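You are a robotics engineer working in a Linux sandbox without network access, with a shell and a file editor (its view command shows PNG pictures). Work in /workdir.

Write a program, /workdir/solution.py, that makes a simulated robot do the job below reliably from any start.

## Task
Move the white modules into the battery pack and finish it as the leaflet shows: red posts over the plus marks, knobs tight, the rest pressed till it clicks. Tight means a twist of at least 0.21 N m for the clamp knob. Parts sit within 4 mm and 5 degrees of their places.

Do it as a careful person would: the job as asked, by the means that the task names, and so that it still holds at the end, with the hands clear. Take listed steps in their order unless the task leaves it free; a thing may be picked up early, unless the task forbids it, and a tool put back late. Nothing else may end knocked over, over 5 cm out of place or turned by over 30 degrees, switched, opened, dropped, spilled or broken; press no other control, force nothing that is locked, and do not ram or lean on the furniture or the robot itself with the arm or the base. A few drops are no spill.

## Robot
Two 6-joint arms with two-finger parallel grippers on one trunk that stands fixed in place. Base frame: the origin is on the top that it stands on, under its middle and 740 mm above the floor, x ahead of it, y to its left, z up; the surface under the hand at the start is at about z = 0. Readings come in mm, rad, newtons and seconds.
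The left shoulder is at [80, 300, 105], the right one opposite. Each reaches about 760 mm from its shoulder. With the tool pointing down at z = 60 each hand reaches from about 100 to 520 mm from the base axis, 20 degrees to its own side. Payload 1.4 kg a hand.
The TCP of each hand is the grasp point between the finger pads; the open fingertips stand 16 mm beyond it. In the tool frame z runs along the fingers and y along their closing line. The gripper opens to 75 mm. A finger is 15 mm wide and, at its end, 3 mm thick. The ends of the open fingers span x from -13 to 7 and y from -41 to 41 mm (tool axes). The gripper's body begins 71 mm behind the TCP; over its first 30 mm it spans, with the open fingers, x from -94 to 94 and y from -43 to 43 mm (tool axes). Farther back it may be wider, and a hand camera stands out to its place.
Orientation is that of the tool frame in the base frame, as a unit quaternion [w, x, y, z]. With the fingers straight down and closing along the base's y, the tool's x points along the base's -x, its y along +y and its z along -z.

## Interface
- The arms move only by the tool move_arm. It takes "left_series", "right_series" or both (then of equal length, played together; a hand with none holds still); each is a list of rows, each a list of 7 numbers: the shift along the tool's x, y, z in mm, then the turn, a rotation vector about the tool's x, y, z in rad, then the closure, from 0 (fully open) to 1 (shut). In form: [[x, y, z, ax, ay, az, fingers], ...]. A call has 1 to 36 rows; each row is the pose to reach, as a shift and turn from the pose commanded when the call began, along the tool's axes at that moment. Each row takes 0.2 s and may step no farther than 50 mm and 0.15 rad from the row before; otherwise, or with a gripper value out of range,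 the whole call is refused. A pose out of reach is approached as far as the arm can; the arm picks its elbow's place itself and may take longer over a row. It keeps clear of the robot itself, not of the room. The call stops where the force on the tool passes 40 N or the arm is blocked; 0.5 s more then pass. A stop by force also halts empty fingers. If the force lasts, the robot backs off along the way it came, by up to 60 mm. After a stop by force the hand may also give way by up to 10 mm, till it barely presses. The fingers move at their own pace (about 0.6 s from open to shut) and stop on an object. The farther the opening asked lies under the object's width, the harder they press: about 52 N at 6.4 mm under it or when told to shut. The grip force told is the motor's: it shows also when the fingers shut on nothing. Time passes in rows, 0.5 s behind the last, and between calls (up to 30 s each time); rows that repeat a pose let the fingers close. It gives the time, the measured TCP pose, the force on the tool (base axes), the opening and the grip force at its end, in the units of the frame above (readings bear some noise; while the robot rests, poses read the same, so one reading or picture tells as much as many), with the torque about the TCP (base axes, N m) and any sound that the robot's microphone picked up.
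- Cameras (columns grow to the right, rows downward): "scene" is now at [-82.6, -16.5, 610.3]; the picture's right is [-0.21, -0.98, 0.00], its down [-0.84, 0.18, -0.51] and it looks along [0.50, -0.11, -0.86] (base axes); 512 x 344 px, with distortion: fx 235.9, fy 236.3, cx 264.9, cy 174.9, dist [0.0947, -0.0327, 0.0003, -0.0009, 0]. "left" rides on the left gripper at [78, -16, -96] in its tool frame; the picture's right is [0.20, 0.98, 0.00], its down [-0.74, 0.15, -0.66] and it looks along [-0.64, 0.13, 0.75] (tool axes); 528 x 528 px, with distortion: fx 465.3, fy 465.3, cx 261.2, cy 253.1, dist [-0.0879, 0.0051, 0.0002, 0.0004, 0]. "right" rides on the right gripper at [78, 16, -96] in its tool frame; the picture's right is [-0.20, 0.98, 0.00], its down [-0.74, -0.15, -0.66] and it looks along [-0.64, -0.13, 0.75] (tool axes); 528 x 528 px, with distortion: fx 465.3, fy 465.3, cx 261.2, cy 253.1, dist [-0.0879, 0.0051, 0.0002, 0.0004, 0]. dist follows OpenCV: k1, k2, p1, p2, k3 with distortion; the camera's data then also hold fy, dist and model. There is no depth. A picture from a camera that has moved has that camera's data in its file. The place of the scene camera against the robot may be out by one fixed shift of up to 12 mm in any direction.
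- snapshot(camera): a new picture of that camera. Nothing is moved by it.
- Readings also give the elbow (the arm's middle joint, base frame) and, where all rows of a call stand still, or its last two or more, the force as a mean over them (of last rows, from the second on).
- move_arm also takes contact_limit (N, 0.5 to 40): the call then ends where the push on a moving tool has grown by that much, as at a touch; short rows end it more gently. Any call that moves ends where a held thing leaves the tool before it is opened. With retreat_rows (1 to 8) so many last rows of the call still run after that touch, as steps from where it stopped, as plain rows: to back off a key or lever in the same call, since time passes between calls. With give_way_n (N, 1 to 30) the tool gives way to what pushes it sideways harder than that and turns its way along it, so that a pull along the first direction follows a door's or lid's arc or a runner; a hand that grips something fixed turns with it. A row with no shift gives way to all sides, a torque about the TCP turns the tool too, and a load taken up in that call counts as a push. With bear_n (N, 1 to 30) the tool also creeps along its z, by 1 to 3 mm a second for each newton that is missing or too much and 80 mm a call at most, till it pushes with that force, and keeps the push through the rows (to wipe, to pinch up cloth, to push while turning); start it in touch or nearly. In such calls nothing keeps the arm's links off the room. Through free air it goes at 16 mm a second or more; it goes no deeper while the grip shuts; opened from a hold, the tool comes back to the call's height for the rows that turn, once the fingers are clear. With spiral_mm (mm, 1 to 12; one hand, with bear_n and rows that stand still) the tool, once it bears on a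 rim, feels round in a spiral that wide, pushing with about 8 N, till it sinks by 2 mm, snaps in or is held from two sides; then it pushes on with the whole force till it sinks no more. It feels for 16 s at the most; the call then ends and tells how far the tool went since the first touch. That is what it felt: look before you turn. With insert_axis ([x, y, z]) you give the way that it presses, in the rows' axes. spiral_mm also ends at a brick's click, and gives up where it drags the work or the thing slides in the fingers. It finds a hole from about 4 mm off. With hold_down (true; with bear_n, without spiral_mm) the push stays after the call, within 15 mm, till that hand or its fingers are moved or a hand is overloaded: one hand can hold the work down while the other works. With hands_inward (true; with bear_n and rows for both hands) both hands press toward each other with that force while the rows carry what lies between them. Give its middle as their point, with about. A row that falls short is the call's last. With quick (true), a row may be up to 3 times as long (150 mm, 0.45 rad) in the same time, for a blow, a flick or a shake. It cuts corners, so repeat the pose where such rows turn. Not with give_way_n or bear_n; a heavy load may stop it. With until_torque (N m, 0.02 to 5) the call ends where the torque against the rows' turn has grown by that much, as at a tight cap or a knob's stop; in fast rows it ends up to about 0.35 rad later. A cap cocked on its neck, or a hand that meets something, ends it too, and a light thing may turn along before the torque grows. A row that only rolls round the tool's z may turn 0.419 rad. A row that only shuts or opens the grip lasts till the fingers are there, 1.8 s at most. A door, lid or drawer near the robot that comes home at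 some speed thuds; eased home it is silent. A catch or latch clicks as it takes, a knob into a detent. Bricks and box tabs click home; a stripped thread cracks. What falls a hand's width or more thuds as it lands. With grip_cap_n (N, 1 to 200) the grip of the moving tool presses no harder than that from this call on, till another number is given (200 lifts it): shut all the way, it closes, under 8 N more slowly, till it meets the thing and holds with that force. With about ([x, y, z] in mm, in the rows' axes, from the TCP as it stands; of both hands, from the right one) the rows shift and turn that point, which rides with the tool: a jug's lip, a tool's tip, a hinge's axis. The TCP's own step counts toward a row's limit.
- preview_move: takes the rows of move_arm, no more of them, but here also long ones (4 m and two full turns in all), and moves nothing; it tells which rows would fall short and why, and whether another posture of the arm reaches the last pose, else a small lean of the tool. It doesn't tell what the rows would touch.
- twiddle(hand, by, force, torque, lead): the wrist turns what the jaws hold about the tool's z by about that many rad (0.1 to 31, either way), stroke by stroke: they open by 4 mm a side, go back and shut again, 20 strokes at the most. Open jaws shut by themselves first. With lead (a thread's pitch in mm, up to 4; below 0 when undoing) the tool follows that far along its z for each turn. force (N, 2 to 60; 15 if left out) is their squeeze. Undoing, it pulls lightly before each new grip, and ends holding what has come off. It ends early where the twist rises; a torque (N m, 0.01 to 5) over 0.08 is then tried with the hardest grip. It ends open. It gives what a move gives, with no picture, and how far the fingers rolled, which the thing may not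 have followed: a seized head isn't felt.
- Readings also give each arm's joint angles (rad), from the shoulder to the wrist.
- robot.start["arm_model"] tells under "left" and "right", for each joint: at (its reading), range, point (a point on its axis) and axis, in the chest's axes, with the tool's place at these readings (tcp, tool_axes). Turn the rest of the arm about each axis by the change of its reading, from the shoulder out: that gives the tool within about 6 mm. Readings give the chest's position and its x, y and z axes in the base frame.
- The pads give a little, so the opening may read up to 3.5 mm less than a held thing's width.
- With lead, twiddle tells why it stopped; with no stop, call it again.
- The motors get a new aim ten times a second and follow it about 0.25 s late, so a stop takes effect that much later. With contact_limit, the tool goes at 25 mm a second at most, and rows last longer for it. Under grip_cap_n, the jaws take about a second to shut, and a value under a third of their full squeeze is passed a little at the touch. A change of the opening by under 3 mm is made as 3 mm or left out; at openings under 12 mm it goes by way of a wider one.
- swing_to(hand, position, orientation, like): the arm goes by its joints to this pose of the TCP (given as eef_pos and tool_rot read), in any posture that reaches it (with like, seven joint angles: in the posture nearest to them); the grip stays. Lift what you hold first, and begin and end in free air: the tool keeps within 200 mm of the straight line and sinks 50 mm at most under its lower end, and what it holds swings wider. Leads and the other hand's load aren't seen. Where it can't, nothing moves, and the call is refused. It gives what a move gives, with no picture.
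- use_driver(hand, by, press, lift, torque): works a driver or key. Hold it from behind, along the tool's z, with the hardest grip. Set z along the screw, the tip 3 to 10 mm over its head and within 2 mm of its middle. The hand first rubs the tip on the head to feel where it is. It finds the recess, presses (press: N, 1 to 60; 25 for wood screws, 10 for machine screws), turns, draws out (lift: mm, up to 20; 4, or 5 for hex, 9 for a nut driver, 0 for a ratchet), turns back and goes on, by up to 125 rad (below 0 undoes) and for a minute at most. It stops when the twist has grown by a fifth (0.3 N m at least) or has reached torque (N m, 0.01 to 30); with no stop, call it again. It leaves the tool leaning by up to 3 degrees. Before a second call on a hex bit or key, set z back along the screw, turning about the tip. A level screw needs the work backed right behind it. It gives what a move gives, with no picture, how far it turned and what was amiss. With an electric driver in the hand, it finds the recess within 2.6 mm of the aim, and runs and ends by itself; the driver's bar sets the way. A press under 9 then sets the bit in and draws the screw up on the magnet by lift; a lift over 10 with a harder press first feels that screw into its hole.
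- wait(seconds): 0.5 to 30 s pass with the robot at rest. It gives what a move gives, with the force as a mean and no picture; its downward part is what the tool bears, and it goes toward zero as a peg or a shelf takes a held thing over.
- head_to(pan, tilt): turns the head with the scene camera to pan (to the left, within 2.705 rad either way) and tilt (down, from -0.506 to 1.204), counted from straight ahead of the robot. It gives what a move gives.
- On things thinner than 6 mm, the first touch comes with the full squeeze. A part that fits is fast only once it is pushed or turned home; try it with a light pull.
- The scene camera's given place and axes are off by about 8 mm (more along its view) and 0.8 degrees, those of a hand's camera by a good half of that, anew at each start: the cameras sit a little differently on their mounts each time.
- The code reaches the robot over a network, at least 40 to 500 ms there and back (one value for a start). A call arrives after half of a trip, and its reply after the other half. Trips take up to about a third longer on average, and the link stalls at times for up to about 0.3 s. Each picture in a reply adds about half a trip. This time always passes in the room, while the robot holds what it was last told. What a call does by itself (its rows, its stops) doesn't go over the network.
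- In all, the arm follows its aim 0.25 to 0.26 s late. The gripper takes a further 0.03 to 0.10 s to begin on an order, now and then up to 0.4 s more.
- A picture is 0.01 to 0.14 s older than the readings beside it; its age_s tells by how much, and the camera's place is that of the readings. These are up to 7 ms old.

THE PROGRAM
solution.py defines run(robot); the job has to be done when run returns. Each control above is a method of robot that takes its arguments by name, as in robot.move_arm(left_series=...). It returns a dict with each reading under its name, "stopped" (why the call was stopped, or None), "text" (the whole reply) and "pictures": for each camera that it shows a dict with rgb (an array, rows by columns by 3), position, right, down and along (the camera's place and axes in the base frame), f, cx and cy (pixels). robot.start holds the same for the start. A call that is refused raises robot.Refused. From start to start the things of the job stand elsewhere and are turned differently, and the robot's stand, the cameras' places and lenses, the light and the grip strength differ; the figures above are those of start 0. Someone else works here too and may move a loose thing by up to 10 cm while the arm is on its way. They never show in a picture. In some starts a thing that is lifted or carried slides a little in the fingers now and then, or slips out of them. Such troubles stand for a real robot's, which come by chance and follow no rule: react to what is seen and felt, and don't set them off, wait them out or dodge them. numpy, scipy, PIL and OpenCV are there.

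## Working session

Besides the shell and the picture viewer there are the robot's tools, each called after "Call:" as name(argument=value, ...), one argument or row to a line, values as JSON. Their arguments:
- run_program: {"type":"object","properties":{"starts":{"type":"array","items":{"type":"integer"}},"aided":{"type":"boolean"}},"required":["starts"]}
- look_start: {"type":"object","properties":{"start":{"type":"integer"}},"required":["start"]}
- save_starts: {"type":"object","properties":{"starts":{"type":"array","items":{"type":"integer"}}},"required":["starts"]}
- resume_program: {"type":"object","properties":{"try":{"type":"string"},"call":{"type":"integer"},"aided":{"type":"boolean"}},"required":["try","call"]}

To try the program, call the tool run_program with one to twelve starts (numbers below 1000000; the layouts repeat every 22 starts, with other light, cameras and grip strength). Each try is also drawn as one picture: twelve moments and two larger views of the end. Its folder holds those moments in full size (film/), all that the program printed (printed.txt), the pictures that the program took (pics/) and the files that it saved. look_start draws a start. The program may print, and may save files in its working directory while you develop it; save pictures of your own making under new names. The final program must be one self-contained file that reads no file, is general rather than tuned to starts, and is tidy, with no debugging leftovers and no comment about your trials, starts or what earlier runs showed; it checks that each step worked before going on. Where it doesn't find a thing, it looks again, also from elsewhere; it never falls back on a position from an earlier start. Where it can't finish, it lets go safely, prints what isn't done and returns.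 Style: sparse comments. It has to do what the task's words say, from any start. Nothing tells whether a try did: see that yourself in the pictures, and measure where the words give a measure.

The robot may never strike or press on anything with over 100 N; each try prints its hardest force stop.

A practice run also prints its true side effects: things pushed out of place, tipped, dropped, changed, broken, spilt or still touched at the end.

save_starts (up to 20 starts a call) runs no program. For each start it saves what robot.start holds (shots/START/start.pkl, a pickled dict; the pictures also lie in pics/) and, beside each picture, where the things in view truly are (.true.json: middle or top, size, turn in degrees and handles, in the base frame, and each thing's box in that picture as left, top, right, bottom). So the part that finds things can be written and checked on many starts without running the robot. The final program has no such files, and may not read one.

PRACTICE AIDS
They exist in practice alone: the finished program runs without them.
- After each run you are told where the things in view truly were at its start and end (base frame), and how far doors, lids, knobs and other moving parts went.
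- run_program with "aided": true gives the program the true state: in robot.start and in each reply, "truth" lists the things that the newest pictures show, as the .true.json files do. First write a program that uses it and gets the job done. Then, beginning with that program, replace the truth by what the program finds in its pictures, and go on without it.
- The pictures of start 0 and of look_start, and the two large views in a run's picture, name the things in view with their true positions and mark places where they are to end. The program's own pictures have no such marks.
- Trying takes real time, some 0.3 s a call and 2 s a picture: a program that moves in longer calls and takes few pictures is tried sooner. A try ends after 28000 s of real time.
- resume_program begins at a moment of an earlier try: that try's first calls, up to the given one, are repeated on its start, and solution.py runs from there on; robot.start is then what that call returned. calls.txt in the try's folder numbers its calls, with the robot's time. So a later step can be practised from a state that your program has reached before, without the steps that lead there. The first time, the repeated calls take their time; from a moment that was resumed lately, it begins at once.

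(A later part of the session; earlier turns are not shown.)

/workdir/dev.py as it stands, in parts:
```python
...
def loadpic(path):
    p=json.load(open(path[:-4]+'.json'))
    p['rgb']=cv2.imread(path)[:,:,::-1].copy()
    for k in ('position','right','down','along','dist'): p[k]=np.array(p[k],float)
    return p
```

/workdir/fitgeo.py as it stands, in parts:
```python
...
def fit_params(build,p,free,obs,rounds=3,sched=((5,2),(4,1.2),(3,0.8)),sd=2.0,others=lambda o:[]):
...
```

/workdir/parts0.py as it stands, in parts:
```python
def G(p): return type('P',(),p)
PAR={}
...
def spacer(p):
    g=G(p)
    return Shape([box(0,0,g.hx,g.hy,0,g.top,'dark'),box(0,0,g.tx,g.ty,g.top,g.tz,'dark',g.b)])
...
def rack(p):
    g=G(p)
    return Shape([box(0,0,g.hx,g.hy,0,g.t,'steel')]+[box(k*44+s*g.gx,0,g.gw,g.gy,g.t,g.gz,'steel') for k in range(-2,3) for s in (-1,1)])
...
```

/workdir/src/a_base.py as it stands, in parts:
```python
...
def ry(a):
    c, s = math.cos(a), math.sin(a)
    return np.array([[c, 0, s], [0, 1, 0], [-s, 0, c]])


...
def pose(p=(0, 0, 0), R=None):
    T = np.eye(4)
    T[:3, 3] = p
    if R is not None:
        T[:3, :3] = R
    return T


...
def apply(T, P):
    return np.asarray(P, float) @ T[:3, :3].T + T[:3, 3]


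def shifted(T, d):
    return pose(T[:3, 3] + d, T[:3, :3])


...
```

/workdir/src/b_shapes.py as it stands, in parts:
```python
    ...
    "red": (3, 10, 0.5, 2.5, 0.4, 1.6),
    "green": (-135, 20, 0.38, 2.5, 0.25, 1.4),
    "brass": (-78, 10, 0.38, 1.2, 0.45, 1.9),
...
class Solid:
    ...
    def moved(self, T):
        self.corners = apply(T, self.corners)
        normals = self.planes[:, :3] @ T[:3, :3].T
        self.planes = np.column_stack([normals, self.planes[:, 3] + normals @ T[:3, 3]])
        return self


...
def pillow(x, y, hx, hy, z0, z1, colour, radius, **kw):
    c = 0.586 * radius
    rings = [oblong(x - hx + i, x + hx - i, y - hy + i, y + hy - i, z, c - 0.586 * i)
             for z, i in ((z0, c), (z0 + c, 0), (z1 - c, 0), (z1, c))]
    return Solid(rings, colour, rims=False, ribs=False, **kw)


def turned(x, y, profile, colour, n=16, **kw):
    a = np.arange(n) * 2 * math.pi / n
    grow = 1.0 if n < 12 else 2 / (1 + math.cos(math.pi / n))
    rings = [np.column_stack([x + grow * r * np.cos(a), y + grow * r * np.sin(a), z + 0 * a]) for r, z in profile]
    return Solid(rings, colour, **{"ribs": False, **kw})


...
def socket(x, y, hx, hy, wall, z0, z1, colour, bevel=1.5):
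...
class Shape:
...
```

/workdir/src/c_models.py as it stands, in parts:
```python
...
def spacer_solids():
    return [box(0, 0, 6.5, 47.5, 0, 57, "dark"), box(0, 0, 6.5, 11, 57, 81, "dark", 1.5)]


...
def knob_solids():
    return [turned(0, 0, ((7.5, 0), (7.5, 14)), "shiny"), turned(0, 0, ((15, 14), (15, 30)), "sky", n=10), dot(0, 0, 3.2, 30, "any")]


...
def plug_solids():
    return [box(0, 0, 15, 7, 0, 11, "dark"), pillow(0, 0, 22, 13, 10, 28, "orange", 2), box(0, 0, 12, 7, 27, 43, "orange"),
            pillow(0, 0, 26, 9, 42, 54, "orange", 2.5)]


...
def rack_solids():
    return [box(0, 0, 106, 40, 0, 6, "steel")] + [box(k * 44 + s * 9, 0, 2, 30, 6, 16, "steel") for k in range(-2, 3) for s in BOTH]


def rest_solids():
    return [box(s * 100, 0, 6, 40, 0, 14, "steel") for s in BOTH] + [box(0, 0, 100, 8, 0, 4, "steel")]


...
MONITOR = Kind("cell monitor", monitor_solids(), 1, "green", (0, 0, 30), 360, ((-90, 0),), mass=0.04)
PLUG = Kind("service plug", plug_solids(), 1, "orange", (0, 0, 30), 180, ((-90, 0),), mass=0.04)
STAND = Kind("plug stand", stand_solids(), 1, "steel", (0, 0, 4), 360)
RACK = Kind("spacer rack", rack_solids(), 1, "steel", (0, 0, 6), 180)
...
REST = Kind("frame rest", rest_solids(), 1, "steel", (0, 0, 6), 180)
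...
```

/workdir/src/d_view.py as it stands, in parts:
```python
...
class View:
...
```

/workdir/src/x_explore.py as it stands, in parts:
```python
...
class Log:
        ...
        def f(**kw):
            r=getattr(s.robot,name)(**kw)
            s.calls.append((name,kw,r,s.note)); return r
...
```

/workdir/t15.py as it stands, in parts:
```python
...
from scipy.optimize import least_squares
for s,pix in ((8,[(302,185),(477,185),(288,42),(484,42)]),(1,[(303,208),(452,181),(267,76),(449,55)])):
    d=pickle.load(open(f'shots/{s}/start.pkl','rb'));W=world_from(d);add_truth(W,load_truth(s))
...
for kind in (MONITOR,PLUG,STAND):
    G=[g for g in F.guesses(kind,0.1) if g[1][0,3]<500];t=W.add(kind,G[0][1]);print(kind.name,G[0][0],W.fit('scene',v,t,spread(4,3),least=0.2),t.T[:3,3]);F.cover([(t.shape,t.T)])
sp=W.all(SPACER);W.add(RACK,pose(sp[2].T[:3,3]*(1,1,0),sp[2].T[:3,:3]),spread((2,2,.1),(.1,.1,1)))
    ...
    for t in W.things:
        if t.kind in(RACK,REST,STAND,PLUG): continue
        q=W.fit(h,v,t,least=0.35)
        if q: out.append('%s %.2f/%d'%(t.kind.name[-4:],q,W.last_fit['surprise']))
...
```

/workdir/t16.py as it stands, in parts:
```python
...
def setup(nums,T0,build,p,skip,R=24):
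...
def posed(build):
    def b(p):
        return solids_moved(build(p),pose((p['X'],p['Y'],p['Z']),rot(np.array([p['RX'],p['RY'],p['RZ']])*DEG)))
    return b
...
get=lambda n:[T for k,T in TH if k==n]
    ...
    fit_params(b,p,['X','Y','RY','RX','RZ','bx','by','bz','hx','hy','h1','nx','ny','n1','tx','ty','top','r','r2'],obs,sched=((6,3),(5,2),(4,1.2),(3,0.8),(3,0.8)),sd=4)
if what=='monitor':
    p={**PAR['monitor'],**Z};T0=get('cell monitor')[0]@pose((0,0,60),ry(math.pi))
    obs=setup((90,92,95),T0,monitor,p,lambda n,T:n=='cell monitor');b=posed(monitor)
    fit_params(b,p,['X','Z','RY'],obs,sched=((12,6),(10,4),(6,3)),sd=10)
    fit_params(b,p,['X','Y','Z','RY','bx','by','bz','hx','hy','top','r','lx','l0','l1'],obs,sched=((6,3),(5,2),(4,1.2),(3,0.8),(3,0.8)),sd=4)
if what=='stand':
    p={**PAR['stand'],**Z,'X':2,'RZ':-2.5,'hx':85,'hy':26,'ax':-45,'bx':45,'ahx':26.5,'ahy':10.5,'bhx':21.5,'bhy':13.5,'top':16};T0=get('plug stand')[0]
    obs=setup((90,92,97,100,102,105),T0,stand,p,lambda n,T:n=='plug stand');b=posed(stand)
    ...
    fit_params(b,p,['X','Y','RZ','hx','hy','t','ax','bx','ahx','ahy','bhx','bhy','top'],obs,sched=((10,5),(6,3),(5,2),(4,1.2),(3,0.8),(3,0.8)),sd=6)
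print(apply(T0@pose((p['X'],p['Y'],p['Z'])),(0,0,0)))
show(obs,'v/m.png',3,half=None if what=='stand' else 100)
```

View /workdir/v/m.png

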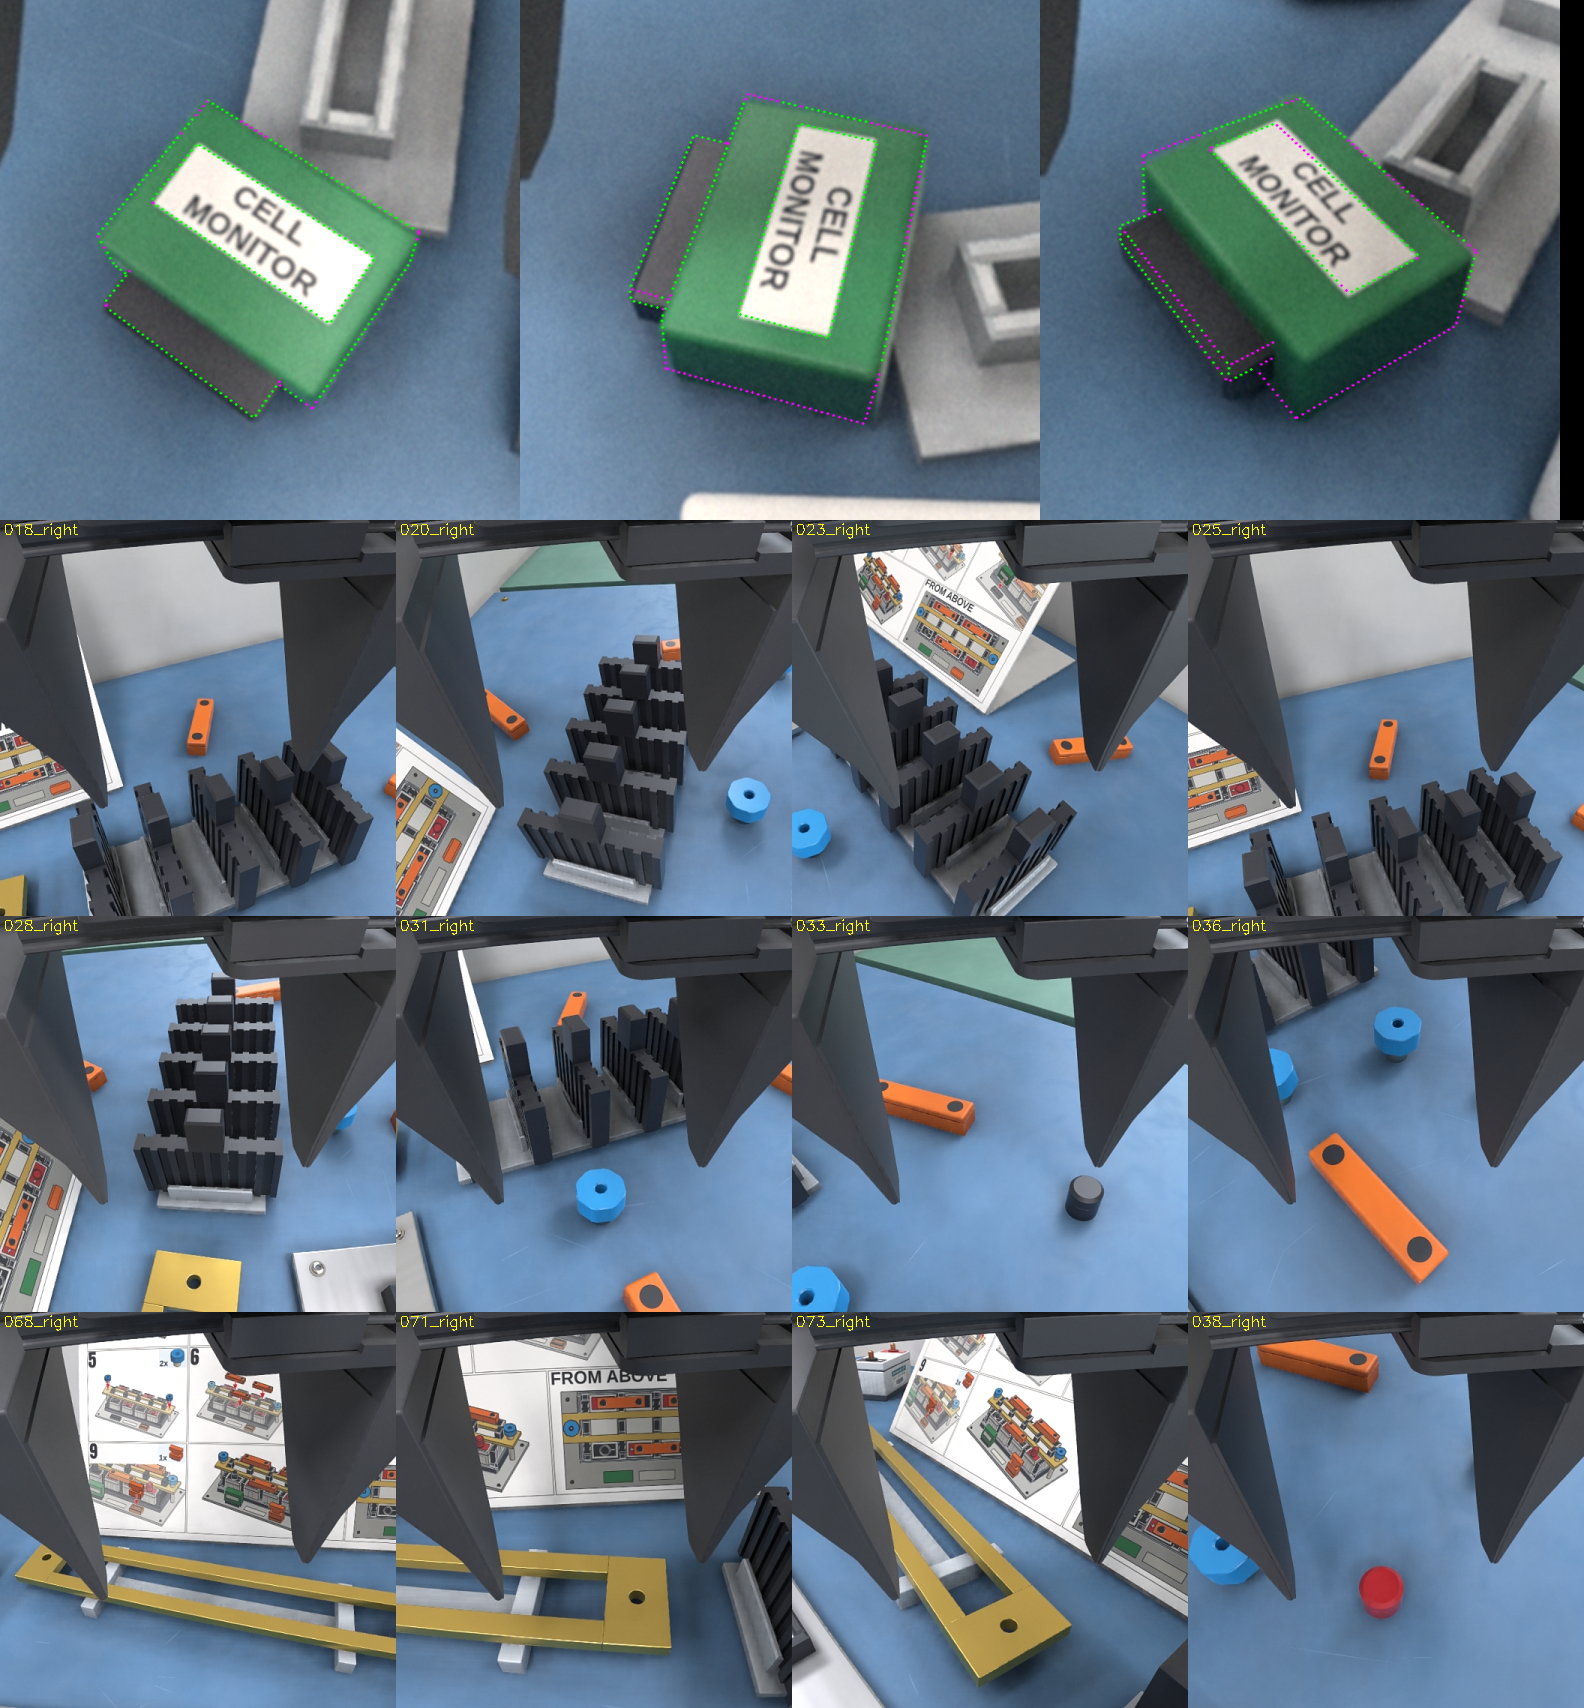

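```bash
cd /workdir; export OMP_NUM_THREADS=1 OPENBLAS_NUM_THREADS=1; cat > t17.py <<'E'
exec(open('devw.py').read())
OBS,TH,TB=pickle.load(open('session.pkl','rb'))
for n in ('090','092','095'):
    v=View(loadpic(f'runs/004_start0/pics/{n}_left.png'),TB['left'])
    g=(v.rgb[...,1]>v.rgb[...,2]*1.02)&(v.rgb[...,1]>1.25*v.rgb[...,0])
    g=cv2.erode(g.astype(np.uint8),np.ones((3,3)))>0
    L=np.exp(v.light)
    for lo,hi in ((0,0.35),(0.35,0.5),(0.5,0.8),(0.8,2)):
        k=g&(L>lo)&(L<hi)
        if k.sum()>20: print(n,lo,k.sum(),np.percentile(v.hue[k],(3,50,97)),np.percentile(v.sat[k],(3,50,97)),np.percentile(L[k],(3,50,97)))
for s in range(0,20):
  d=pickle.load(open(f'shots/{s}/start.pkl','rb'))
  for c in ('scene','left'):
    v=View(d['pictures'][c]);g=(v.rgb[...,1]>v.rgb[...,2]*1.15)&(v.rgb[...,1]>1.5*v.rgb[...,0]);g=cv2.erode(g.astype(np.uint8),np.ones((3,3)))>0;L=np.exp(v.light);k=g
    if k.sum()>20: print(s,c,k.sum(),np.percentile(v.hue[k],(3,50,97)),np.percentile(v.sat[k],(3,50,97)),np.percentile(L[k],(3,50,97)))
v=View(loadpic(f'runs/004_start0/pics/095_left.png'),TB['left'])
for y in range(85,135,3): print(y,v.rgb[y,235].round(),v.hue[y,235].round(),v.sat[y,235].round(2),np.exp(v.light[y,235]).round(2))
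E
python t17.py
```

```text
090 0.5 874 [-158.97 -150.62 -148.16] [0.52 0.67 0.76] [0.67 0.78 0.8 ]
090 0.8 6853 [-150.52 -147.61 -146.  ] [0.5  0.62 0.72] [0.81 0.89 1.12]
092 0.35 1359 [-176.18 -173.21 -160.88] [0.5  0.59 0.73] [0.42 0.44 0.49]
092 0.5 2128 [-160.29 -148.21 -146.18] [0.48 0.61 0.78] [0.52 0.75 0.8 ]
092 0.8 5992 [-149.94 -147.88 -145.81] [0.43 0.57 0.71] [0.81 0.88 1.03]
095 0 866 [-176.81 -172.74 -165.63] [0.58 0.68 0.8 ] [0.32 0.34 0.35]
095 0.35 1845 [-175.18 -165.78 -153.03] [0.54 0.74 0.89] [0.35 0.39 0.49]
095 0.5 6894 [-153.41 -148.09 -145.94] [0.58 0.69 0.77] [0.54 0.69 0.78]
095 0.8 193 [-154.5  -147.88 -146.2 ] [0.51 0.59 0.64] [0.8  0.82 0.86]
0 scene 68 [-161.24 -151.05 -149.4 ] [0.58 0.67 0.9 ] [0.35 0.65 0.74]
1 scene 24 [-158.55 -153.92 -150.68] [0.73 0.88 0.9 ] [0.47 0.53 0.68]
2 scene 68 [-158.66 -155.72 -151.22] [0.6  0.79 0.84] [0.46 0.49 0.77]
2 left 107 [-143.85 -142.85 -141.06] [0.56 0.68 0.73] [0.55 0.66 0.69]
3 left 2422 [-159.68 -151.61 -148.03] [0.64 0.75 0.89] [0.48 0.91 1.2 ]
4 scene 64 [-157.73 -152.12 -150.26] [0.55 0.69 0.77] [0.45 0.55 0.83]
6 scene 50 [-160.17 -153.78 -148.81] [0.58 0.73 0.94] [0.37 0.6  0.86]
7 scene 60 [-155.37 -151.44 -149.11] [0.64 0.71 0.77] [0.44 0.64 0.77]
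7 left 151 [-146.21 -145.09 -143.26] [0.51 0.67 0.74] [0.46 0.56 0.62]
8 scene 37 [-155.05 -151.92 -151.41] [0.52 0.62 0.65] [0.65 0.72 0.75]
10 scene 35 [-156.6  -151.93 -149.44] [0.56 0.67 0.88] [0.42 0.62 0.75]
10 left 3101 [-164.35 -148.76 -147.25] [0.55 0.69 0.75] [0.45 0.94 1.01]
12 scene 46 [-152.52 -149.94 -147.84] [0.63 0.69 0.75] [0.46 0.73 0.82]
12 left 66 [-165.02 -153.82 -148.8 ] [0.54 0.67 0.76] [0.55 0.65 0.86]
14 scene 25 [-157.05 -153.17 -150.8 ] [0.72 0.81 0.89] [0.43 0.46 0.58]
14 left 131 [-144.71 -143.88 -141.79] [0.53 0.68 0.75] [0.61 0.76 0.83]
15 left 137 [-147.69 -145.29 -143.38] [0.47 0.63 0.72] [0.44 0.55 0.6 ]
16 scene 26 [-160.83 -157.01 -152.31] [0.63 0.84 0.9 ] [0.39 0.46 0.68]
18 scene 43 [-151.36 -149.08 -148.57] [0.53 0.58 0.61] [0.82 0.89 0.91]
19 scene 23 [-156.28 -151.88 -150.31] [0.62 0.66 0.78] [0.49 0.7  0.81]
19 left 720 [-145.91 -144.92 -143.83] [0.54 0.7  0.75] [0.6  0.72 0.87]
85 [57. 79. 97.] 145.0 0.33 0.65
88 [55. 73. 91.] 142.0 0.33 0.61
91 [51. 70. 87.] 145.0 0.33 0.59
94 [48. 65. 81.] 143.0 0.33 0.55
97 [45. 62. 76.] 146.0 0.32 0.52
100 [40. 55. 66.] 152.0 0.31 0.47
103 [18. 44. 43.] -180.0 0.63 0.34
106 [19. 47. 43.] -174.0 0.68 0.34
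109 [19. 49. 44.] -173.0 0.71 0.35
112 [23. 50. 43.] -170.0 0.64 0.36
115 [20. 50. 46.] -174.0 0.7 0.37
118 [21. 55. 47.] -170.0 0.73 0.38
121 [24. 55. 50.] -171.0 0.68 0.39
124 [23. 55. 50.] -171.0 0.71 0.39
127 [19. 54. 46.] -170.0 0.79 0.38
130 [33. 74. 54.] -158.0 0.72 0.47
133 [ 50. 101.  69.] -151.0 0.71 0.61
```

```bash
cd /workdir; export OMP_NUM_THREADS=1 OPENBLAS_NUM_THREADS=1; sed -i 's/"green": (-135, 20, 0.38, 2.5, 0.25, 1.4)/"green": (-159, 17, 0.48, 2.5, 0.25, 1.4)/' src/b_shapes.py; python - <<'E'
s=open('t16.py').read()
s=s.replace("print(apply(T0@","""if what=='spacer':
    sp=get('cooling spacer');T0=sp[2];p={**PAR['spacer'],**Z,**PAR['rack'],'shx':6.5,'shy':47.5,'hx':106,'hy':38,'t':6,'gx':9,'gw':2,'gy':30,'gz':16}
    def full(p):
        q=dict(p,hx=p['shx'],hy=p['shy'])
        return Shape([s.moved(pose((0,0,-6))) for s in rack(p).solids]+[s.moved(pose((k*44,0,0))) for k in range(-2,3) for s in spacer(q).solids])
    obs=setup((18,20,23,25,28,31,71),T0,full,p,lambda n,T:n=='cooling spacer');b=posed(full)
    fit_params(b,p,['X','Y','RZ','hx','hy','top','tz','gy'],obs,sched=((8,4),(6,3)),sd=10)
    fit_params(b,p,['X','Y','RZ','hx','hy','t','gx','gw','gy','gz','shx','shy','top','tx','ty','tz','b'],obs,sched=((6,3),(5,2),(4,1.2),(3,0.8),(3,0.8)),sd=6)
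if what=='rest':
    T0=get('clamp frame')[0];T0=shifted(T0,(0,0,-T0[2,3]));p={**PAR['rest'],**Z}
    obs=setup((68,71,73,109,44,46,49,51),T0,rest,p,lambda n,T:False);b=posed(rest)
    fit_params(b,p,['x','hy','hx'],obs,sched=((20,10),(12,6),(8,4),(6,3)),sd=10)
    fit_params(b,p,['X','Y','RZ','x','hx','hy','sy','sz'],obs,sched=((6,3),(5,2),(4,1.2),(3,0.8),(3,0.8)),sd=6)
if what=='knob':
    T0=get('clamp knob')[0];p={**PAR['knob'],**Z}
    obs=setup((20,23,31,63),T0,knob,p,lambda n,T:n=='clamp knob');b=posed(knob)
    fit_params(b,p,['X','Y','RZ','hr','hz','R','o'],obs,sched=((6,3),(5,2),(4,1.2),(3,0.8),(3,0.8)),sd=6)
print(apply(T0@""")
s=s.replace("None if what=='stand' else 100","None if what in('stand','spacer','rest') else 50 if what=='knob' else 100")
open('t16.py','w').write(s)
E
python t16.py monitor; cp v/m.png v/m1.png; python t16.py knob; cp v/m.png v/m2.png; python t16.py rest; cp v/m.png v/m3.png; python t16.py spacer;  python - <<'E'
import cv2,numpy as np
a=cv2.imread('v/m1.png');b=cv2.imread('v/m2.png')[:520];c=cv2.imread('v/m.png')[:1056];f=lambda a:cv2.copyMakeBorder(a,0,0,0,c.shape[1]-a.shape[1],0)
cv2.imwrite('v/m.png',np.vstack([f(b),c]))
E
```

```text
X=0.06(0.31) Z=0.45(0.28) RY=-0.12(0.23)
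inlier 0.6936346193971413 rms 2.1524695183055096
X=1.32(0.40) Y=-1.80(0.64) Z=0.23(0.26) RY=-0.49(0.08) bx=19.84(0.11) by=2.75(0.11) bz=9.59(0.08) hx=27.37(0.12) hy=10.89(0.09) top=48.33(0.19) r=-0.62(0.21) lx=22.90(0.10) l0=21.99(0.10) l1=38.59(0.15)
inlier 0.6300940939372728 rms 0.6314688565146044
[233.01 311.79  12.79]
X=0.12(0.28) Y=0.06(0.27) RZ=1.65(0.62) hr=7.80(0.25) hz=15.87(0.17) R=15.22(0.04) o=3.47(0.07)
inlier 0.6619822953025503 rms 0.5462666621278018
[ 347.19 -430.55    0.1 ]
x=100.24(0.18) hy=35.90(0.17) hx=5.71(0.10)
inlier 0.7944383045186151 rms 0.5113765046954695
X=-0.23(0.21) Y=0.31(0.25) RZ=0.00(0.05) x=100.12(0.12) hx=5.82(0.03) hy=35.73(0.10) sy=7.75(0.40) sz=4.70(0.55)
inlier 0.7148033014239608 rms 0.30836860709649294
[ 477.75 -136.57   -0.  ]
X=0.19(0.18) Y=0.32(0.19) RZ=0.45(0.04) hx=105.02(0.11) hy=39.61(0.11) top=53.18(0.12) tz=80.19(0.12) gy=29.67(0.18)
inlier 0.7117672667761433 rms 1.238301448295837
X=-0.43(0.16) Y=-0.03(0.16) RZ=0.50(0.03) hx=105.01(0.04) hy=39.98(0.04) t=4.67(0.08) gx=9.92(0.03) gw=1.65(0.02) gy=30.09(0.05) gz=20.11(0.09) shx=6.65(0.01) shy=47.38(0.03) top=53.00(0.07) tx=6.72(0.01) ty=11.02(0.02) tz=78.57(0.07) b=-0.01(0.02)
inlier 0.5974503721046595 rms 0.36259749483502246
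[ 443.14 -456.37    5.89]
```

View /workdir/v/m.png

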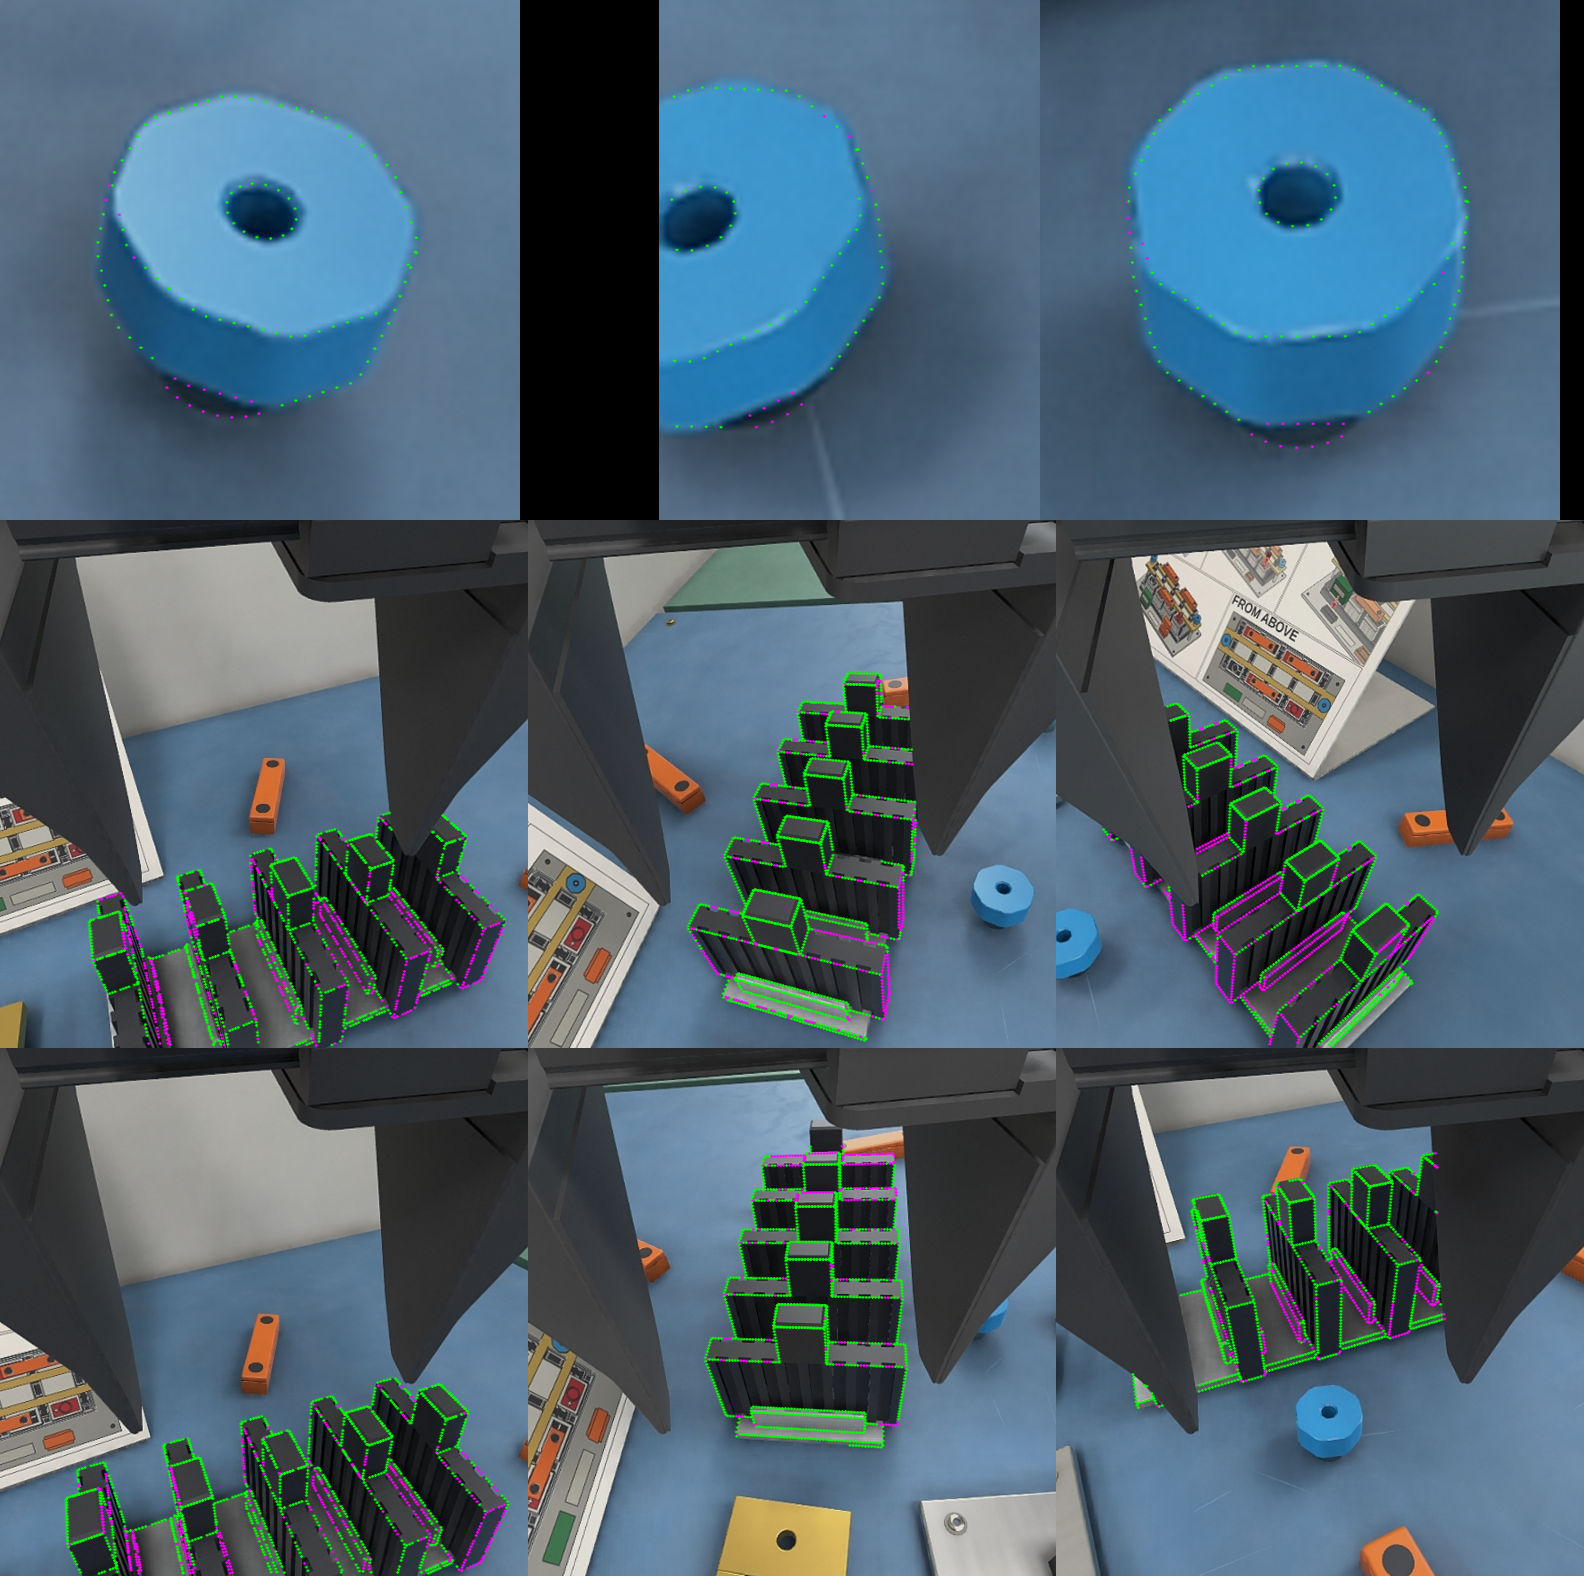

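```bash
cd /workdir; export OMP_NUM_THREADS=1 OPENBLAS_NUM_THREADS=1; python - <<'E'
s=open('src/c_models.py').read()
def rep(a,b):
    global s
    assert a in s,a
    s=s.replace(a,b)
rep('[box(0, 0, 6.5, 47.5, 0, 57, "dark"), box(0, 0, 6.5, 11, 57, 81, "dark", 1.5)]','[box(0, 0, 6.6, 47.5, 0, 55, "dark"), box(0, 0, 6.6, 11, 55, 81, "dark")]')
rep('turned(0, 0, ((7.5, 0), (7.5, 14)), "shiny"), turned(0, 0, ((15, 14), (15, 30)), "sky", n=10), dot(0, 0, 3.2, 30, "any")','turned(0, 0, ((7.5, 0), (7.5, 16)), "any"), turned(0, 0, ((15.1, 16), (15.1, 30)), "sky", n=10), dot(0, 0, 3.45, 30, "any")')
rep('''[box(0, 0, 15, 7, 0, 11, "dark"), pillow(0, 0, 22, 13, 10, 28, "orange", 2), box(0, 0, 12, 7, 27, 43, "orange"),
            pillow(0, 0, 26, 9, 42, 54, "orange", 2.5)]''','''[box(0, 0, 15, 7, 0, 11, "dark"), pillow(0, 0, 21, 13, 9.7, 27.7, "orange", 2.2), box(0, 0, 12, 5.8, 27, 41, "orange"),
            pillow(0, 0, 24, 8.4, 39.7, 53.8, "orange", 3.5)]''')
rep('''[box(0, 0, 85, 20, 0, 4, "steel")] + socket(-45, 0, 25.55, 9.57, 5, 4, 15, "steel") + \\
        socket(50, 0, 20.55, 12.55, 5, 4, 15, "steel")''','''[box(0, 0, 84.2, 26, 0, 4, "steel")] + socket(-44, 0, 26.5, 10.5, 5, 4, 16, "steel") + \\
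        socket(44, 0, 21.6, 13.5, 5, 4, 16, "steel")''')
rep('[box(0, 0, 106, 40, 0, 6, "steel")] + [box(k * 44 + s * 9, 0, 2, 30, 6, 16, "steel")','[box(0, 0, 105, 40, 0, 6, "steel")] + [box(k * 44 + s * 9.7, 0, 1.8, 30, 6, 21.5, "shiny")')
rep('box(s * 100, 0, 6, 40, 0, 14, "steel")','box(s * 100, 0, 6, 36, 0, 14, "steel")')
open('src/c_models.py','w').write(s)
s=open('t15.py').read()
s=s[:s.index("for s,pix")]+s[s.index("D='runs"):]
s=s.replace("t=W.add(kind,G[0][1]);print(kind.name","t=W.add(kind,G[0][1]@pose((0,0,60),ry(math.pi)) if kind is MONITOR and G[0][1][0,3]>270 else G[0][1]);print(kind.name")
s=s.replace("        if t.kind in(RACK,REST,STAND,PLUG): continue\n","")
open('t15.py','w').write(s)
s=open('t16.py').read()
s=s.replace("T0=get('cell monitor')[0]@pose((0,0,60),ry(math.pi))","T0=get('cell monitor')[0]")
open('t16.py','w').write(s)
E
python t15.py | cut -c1-170 | tail -48; python t16.py monitor; cp v/m.png v/m1.png; python t16.py plug; python t16.py spacer
```

```text
service plug 0.6311144232749939 0.7191759380353215 [411.3  377.33  13.  ]
plug stand 0.6861222386360168 0.7366774189843214 [359.67 283.87  -0.  ]
003_right
005_right
008_right
010_right
013_right
015_right
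018_right acer 0.47/4 acer 0.64/2 acer 0.49/2 acer 0.50/2 acer 0.44/0 rame 0.30/1 link 0.80/5 rack 0.61/4
020_right acer 0.27/2 acer 0.43/6 acer 0.60/4 acer 0.62/0 acer 0.65/0 knob 0.68/0 link 0.17/0 link 0.79/1 rack 0.71/9
023_right acer 0.63/1 acer 0.46/0 acer 0.46/0 acer 0.49/1 acer 0.55/2 knob 0.71/1 link 0.82/3 rack 0.61/1
025_right acer 0.68/7 acer 0.73/1 acer 0.55/1 acer 0.63/1 acer 0.50/0 link 0.81/2 rack 0.63/0
028_right ssis 0.79/5 acer 0.59/6 acer 0.66/0 acer 0.62/0 acer 0.55/0 acer 0.38/0 rame 0.82/2 knob 0.70/0 link 0.78/1 rack 0.74/1
031_right ssis 0.81/0 acer 0.64/1 acer 0.57/1 acer 0.59/0 acer 0.70/0 knob 0.70/0 link 0.77/1 link 0.65/0 rack 0.64/8
[0.3288789689540863]
0.5081238611626214
033_right acer 0.10/0 knob 0.00/0 link 0.81/8 rack 0.61/6
036_right acer 0.26/1 knob 0.68/4 link 0.78/5 rack 0.65/2
[0.811933159828186]
0.7075722364812301
038_right knob 0.00/0
041_right link 0.77/11
044_right ssis 0.72/9 dule 0.64/0 dule 0.62/0 rame 0.75/0 rest 0.63/0
046_right ssis 0.69/6 rame 0.72/1 rest 0.56/0
049_right ssis 0.61/16 dule 0.77/0 rame 0.69/0 rest 0.68/0
051_right ssis 0.73/4 dule 0.69/1 dule 0.74/0 dule 0.74/1 rame 0.71/0 rest 0.77/0
055_right ssis 0.69/6 rame 0.71/1 rest 0.77/0
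057_right ssis 0.59/15 rame 0.81/1 rest 0.77/0
060_right ssis 0.58/6 rame 0.71/1 rest 0.63/0
063_right ssis 0.71/4 acer 0.30/0 acer 0.19/0 acer 0.45/1 acer 0.19/0 acer 0.16/0 rame 0.63/0 knob 0.76/0 knob 0.02/0 link 0.73/0 rack 0.63/0
066_right ssis 0.35/41
068_right rame 0.68/9 rest 0.73/2
071_right acer 0.59/7 rame 0.68/11 rack 0.60/3 rest 0.72/0
073_right ssis 0.82/0 acer 0.73/6 rame 0.60/5 rest 0.63/1
/077_left ssis 0.77/0 dule 0.54/2 dule 0.73/14 dule 0.72/3 dule 0.72/1 rame 0.44/0 itor 0.41/2 plug 0.56/0 tand 0.60/1
/080_left ssis 0.64/9 dule 0.09/0 dule 0.74/11 dule 0.61/1 rame 0.73/2 itor 0.14/4 tand 0.65/4 rest 0.52/0
/082_left ssis 0.79/6 dule 0.78/2 dule 0.66/0 rame 0.66/0 tand 0.30/1 rest 0.64/0
/085_left ssis 0.59/9 dule 0.59/6 acer 0.51/0 acer 0.26/0 rame 0.65/3 knob 0.43/0 link 0.33/0 rack 0.65/1 rest 0.65/1
/087_left ssis 0.80/1 dule 0.70/5 dule 0.66/12 dule 0.55/1 rame 0.57/1 rest 0.44/0
/090_left dule 0.81/2 itor 0.42/2 plug 0.62/6 tand 0.69/3
/092_left dule 0.83/4 itor 0.37/4 tand 0.50/5
/095_left dule 0.71/2 itor 0.31/7 plug 0.59/4 tand 0.57/1
/097_left plug 0.60/13 tand 0.64/9
/100_left plug 0.74/8 tand 0.67/4
/102_left dule 0.57/1 plug 0.69/5 tand 0.62/1
/105_left dule 0.79/1 itor 0.12/0 plug 0.69/10 tand 0.69/3
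/107_left ssis 0.65/3 dule 0.82/2 dule 0.22/0 rame 0.70/2 rest 0.46/0
/109_left dule 0.35/4 rame 0.64/10 rest 0.71/10
X=-0.60(0.30) Z=-1.12(0.28) RY=0.89(0.23)
inlier 0.7003110153667048 rms 2.1537997727460225
X=0.64(0.40) Y=-1.73(0.64) Z=-1.39(0.26) RY=0.63(0.08) bx=19.79(0.11) by=2.72(0.11) bz=9.58(0.09) hx=27.37(0.13) hy=10.75(0.10) top=48.25(0.19) r=-0.71(0.38) lx=22.85(0.10) l0=21.95(0.10) l1=38.51(0.15)
inlier 0.6432648804197124 rms 0.6270002245091689
[232.88 311.68  13.03]
X=-0.05(0.27) Z=-0.90(0.26) RY=0.09(0.23)
inlier 0.6689654935669513 rms 1.7527294135111298
X=-0.21(0.23) Y=0.71(0.31) RY=-0.04(0.09) RX=0.03(0.18) RZ=-0.12(0.16) bx=15.05(0.09) by=6.80(0.14) bz=9.44(0.11) hx=21.11(0.06) hy=12.74(0.12) h1=27.42(0.13) nx=12.09(0.05) ny=5.55(0.10) n1=39.59(0.11) tx=24.09(0.06) ty=8.30(0.09) top=53.82(0.11) r=2.28(0.24) r2=3.58(0.16)
inlier 0.690330358143964 rms 0.3510727801428203
[414.51 380.17  11.73]
X=0.23(0.18) Y=0.36(0.19) RZ=0.12(0.04) hx=105.02(0.13) hy=39.69(0.12) top=53.57(0.12) tz=80.76(0.12) gy=29.87(0.19)
inlier 0.7123480386035118 rms 1.2428254968797963
X=-0.28(0.16) Y=0.04(0.16) RZ=0.18(0.03) hx=105.13(0.05) hy=39.72(0.04) t=5.63(0.10) gx=9.96(0.03) gw=1.66(0.02) gy=30.10(0.05) gz=20.94(0.10) shx=6.65(0.01) shy=47.40(0.03) top=53.81(0.08) tx=6.72(0.01) ty=11.02(0.02) tz=79.45(0.08) b=-0.00(0.02)
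inlier 0.5903363595163541 rms 0.37150491952049214
[ 443.26 -456.69    5.87]
```

View /workdir/v/m1.png

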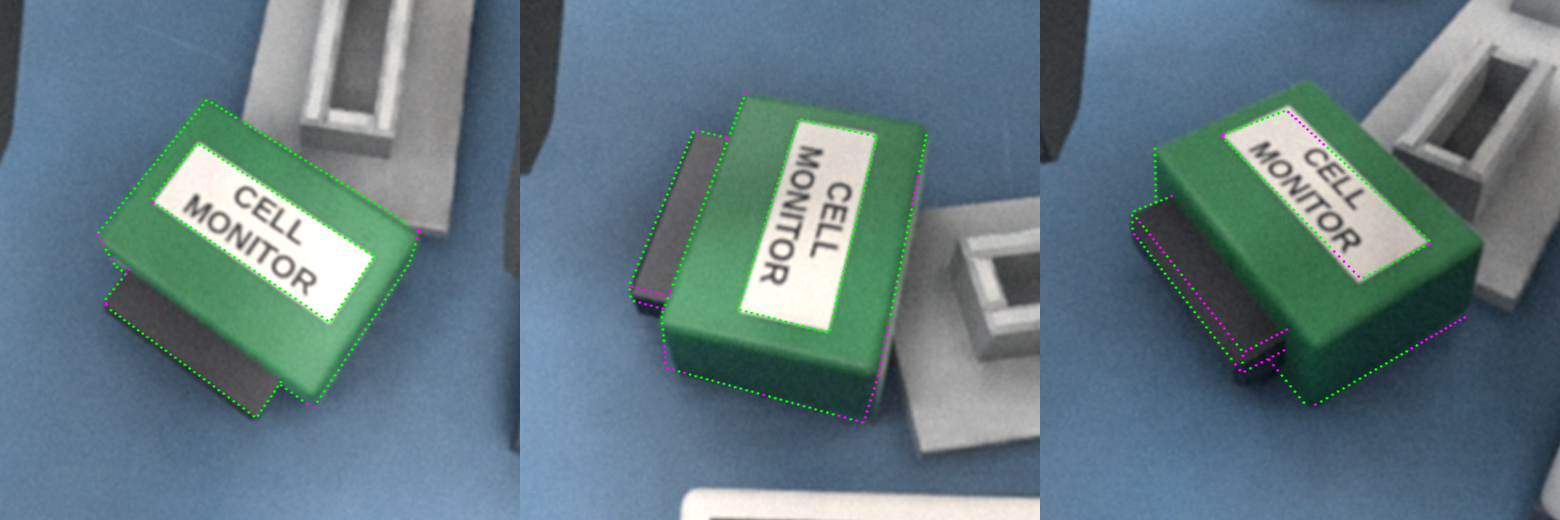

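```bash
cd /workdir; export OMP_NUM_THREADS=1 OPENBLAS_NUM_THREADS=1; python - <<'E'
s=open('t16.py').read()
a=s.index("if what=='monitor':");b=s.index("if what=='stand':")
s=s[:a]+"""if what=='monitor':
  for hy,top in ((10,48),(12,48),(11,50),(12,50)):
    p={**PAR['monitor'],**Z,'hy':hy,'Y':11-hy,'top':top,'l0':21.5,'l1':38.5,'lx':23,'r':2.2};T0=get('cell monitor')[0]
    obs=setup((90,92,95),T0,monitor,p,lambda n,T:n=='cell monitor');b=posed(monitor)
    fit_params(b,p,['X','Z','RY','l0','l1','top'],obs,sched=((12,6),(10,4),(6,3)),sd=10)
    fit_params(b,p,['X','Y','Z','RY','RX','bz','hx','hy','top','lx','l0','l1'],obs,sched=((6,3),(5,2),(4,1.2),(3,0.8),(3,0.8)),sd=4)
"""+s[b:]
open('t16.py','w').write(s)
E
python t16.py monitor | grep -v "^X=.*l1=.*top="
```

```text
inlier 0.7447122825407689 rms 1.4500782975989466
X=-0.02(0.33) Y=1.59(0.48) Z=-0.82(0.26) RY=1.15(0.08) RX=5.35(0.18) bz=9.22(0.07) hx=28.33(0.09) hy=10.77(0.09) top=49.03(0.14) lx=22.99(0.08) l0=22.90(0.08) l1=39.31(0.12)
inlier 0.659503226908983 rms 0.5116125709367056
inlier 0.7512077954248896 rms 1.2590753730818183
X=0.04(0.33) Y=1.52(0.48) Z=-0.82(0.26) RY=1.18(0.08) RX=5.49(0.18) bz=9.20(0.07) hx=28.30(0.09) hy=10.76(0.09) top=49.04(0.14) lx=22.97(0.08) l0=22.91(0.08) l1=39.30(0.12)
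inlier 0.6618851665830187 rms 0.5051945260890988
inlier 0.7543140007102812 rms 1.2258150089607713
X=0.06(0.33) Y=1.49(0.48) Z=-0.84(0.26) RY=1.19(0.08) RX=5.53(0.18) bz=9.22(0.07) hx=28.30(0.09) hy=10.75(0.09) top=49.05(0.14) lx=22.96(0.08) l0=22.93(0.08) l1=39.31(0.12)
inlier 0.6616716297989365 rms 0.501116954988759
inlier 0.7513051691910632 rms 1.2595320590220123
X=0.03(0.33) Y=1.53(0.48) Z=-0.81(0.26) RY=1.18(0.08) RX=5.47(0.18) bz=9.20(0.07) hx=28.31(0.09) hy=10.76(0.09) top=49.03(0.14) lx=22.97(0.08) l0=22.90(0.08) l1=39.30(0.12)
inlier 0.6617346391076285 rms 0.5068382928795199
[233.66 312.01   9.77]
```

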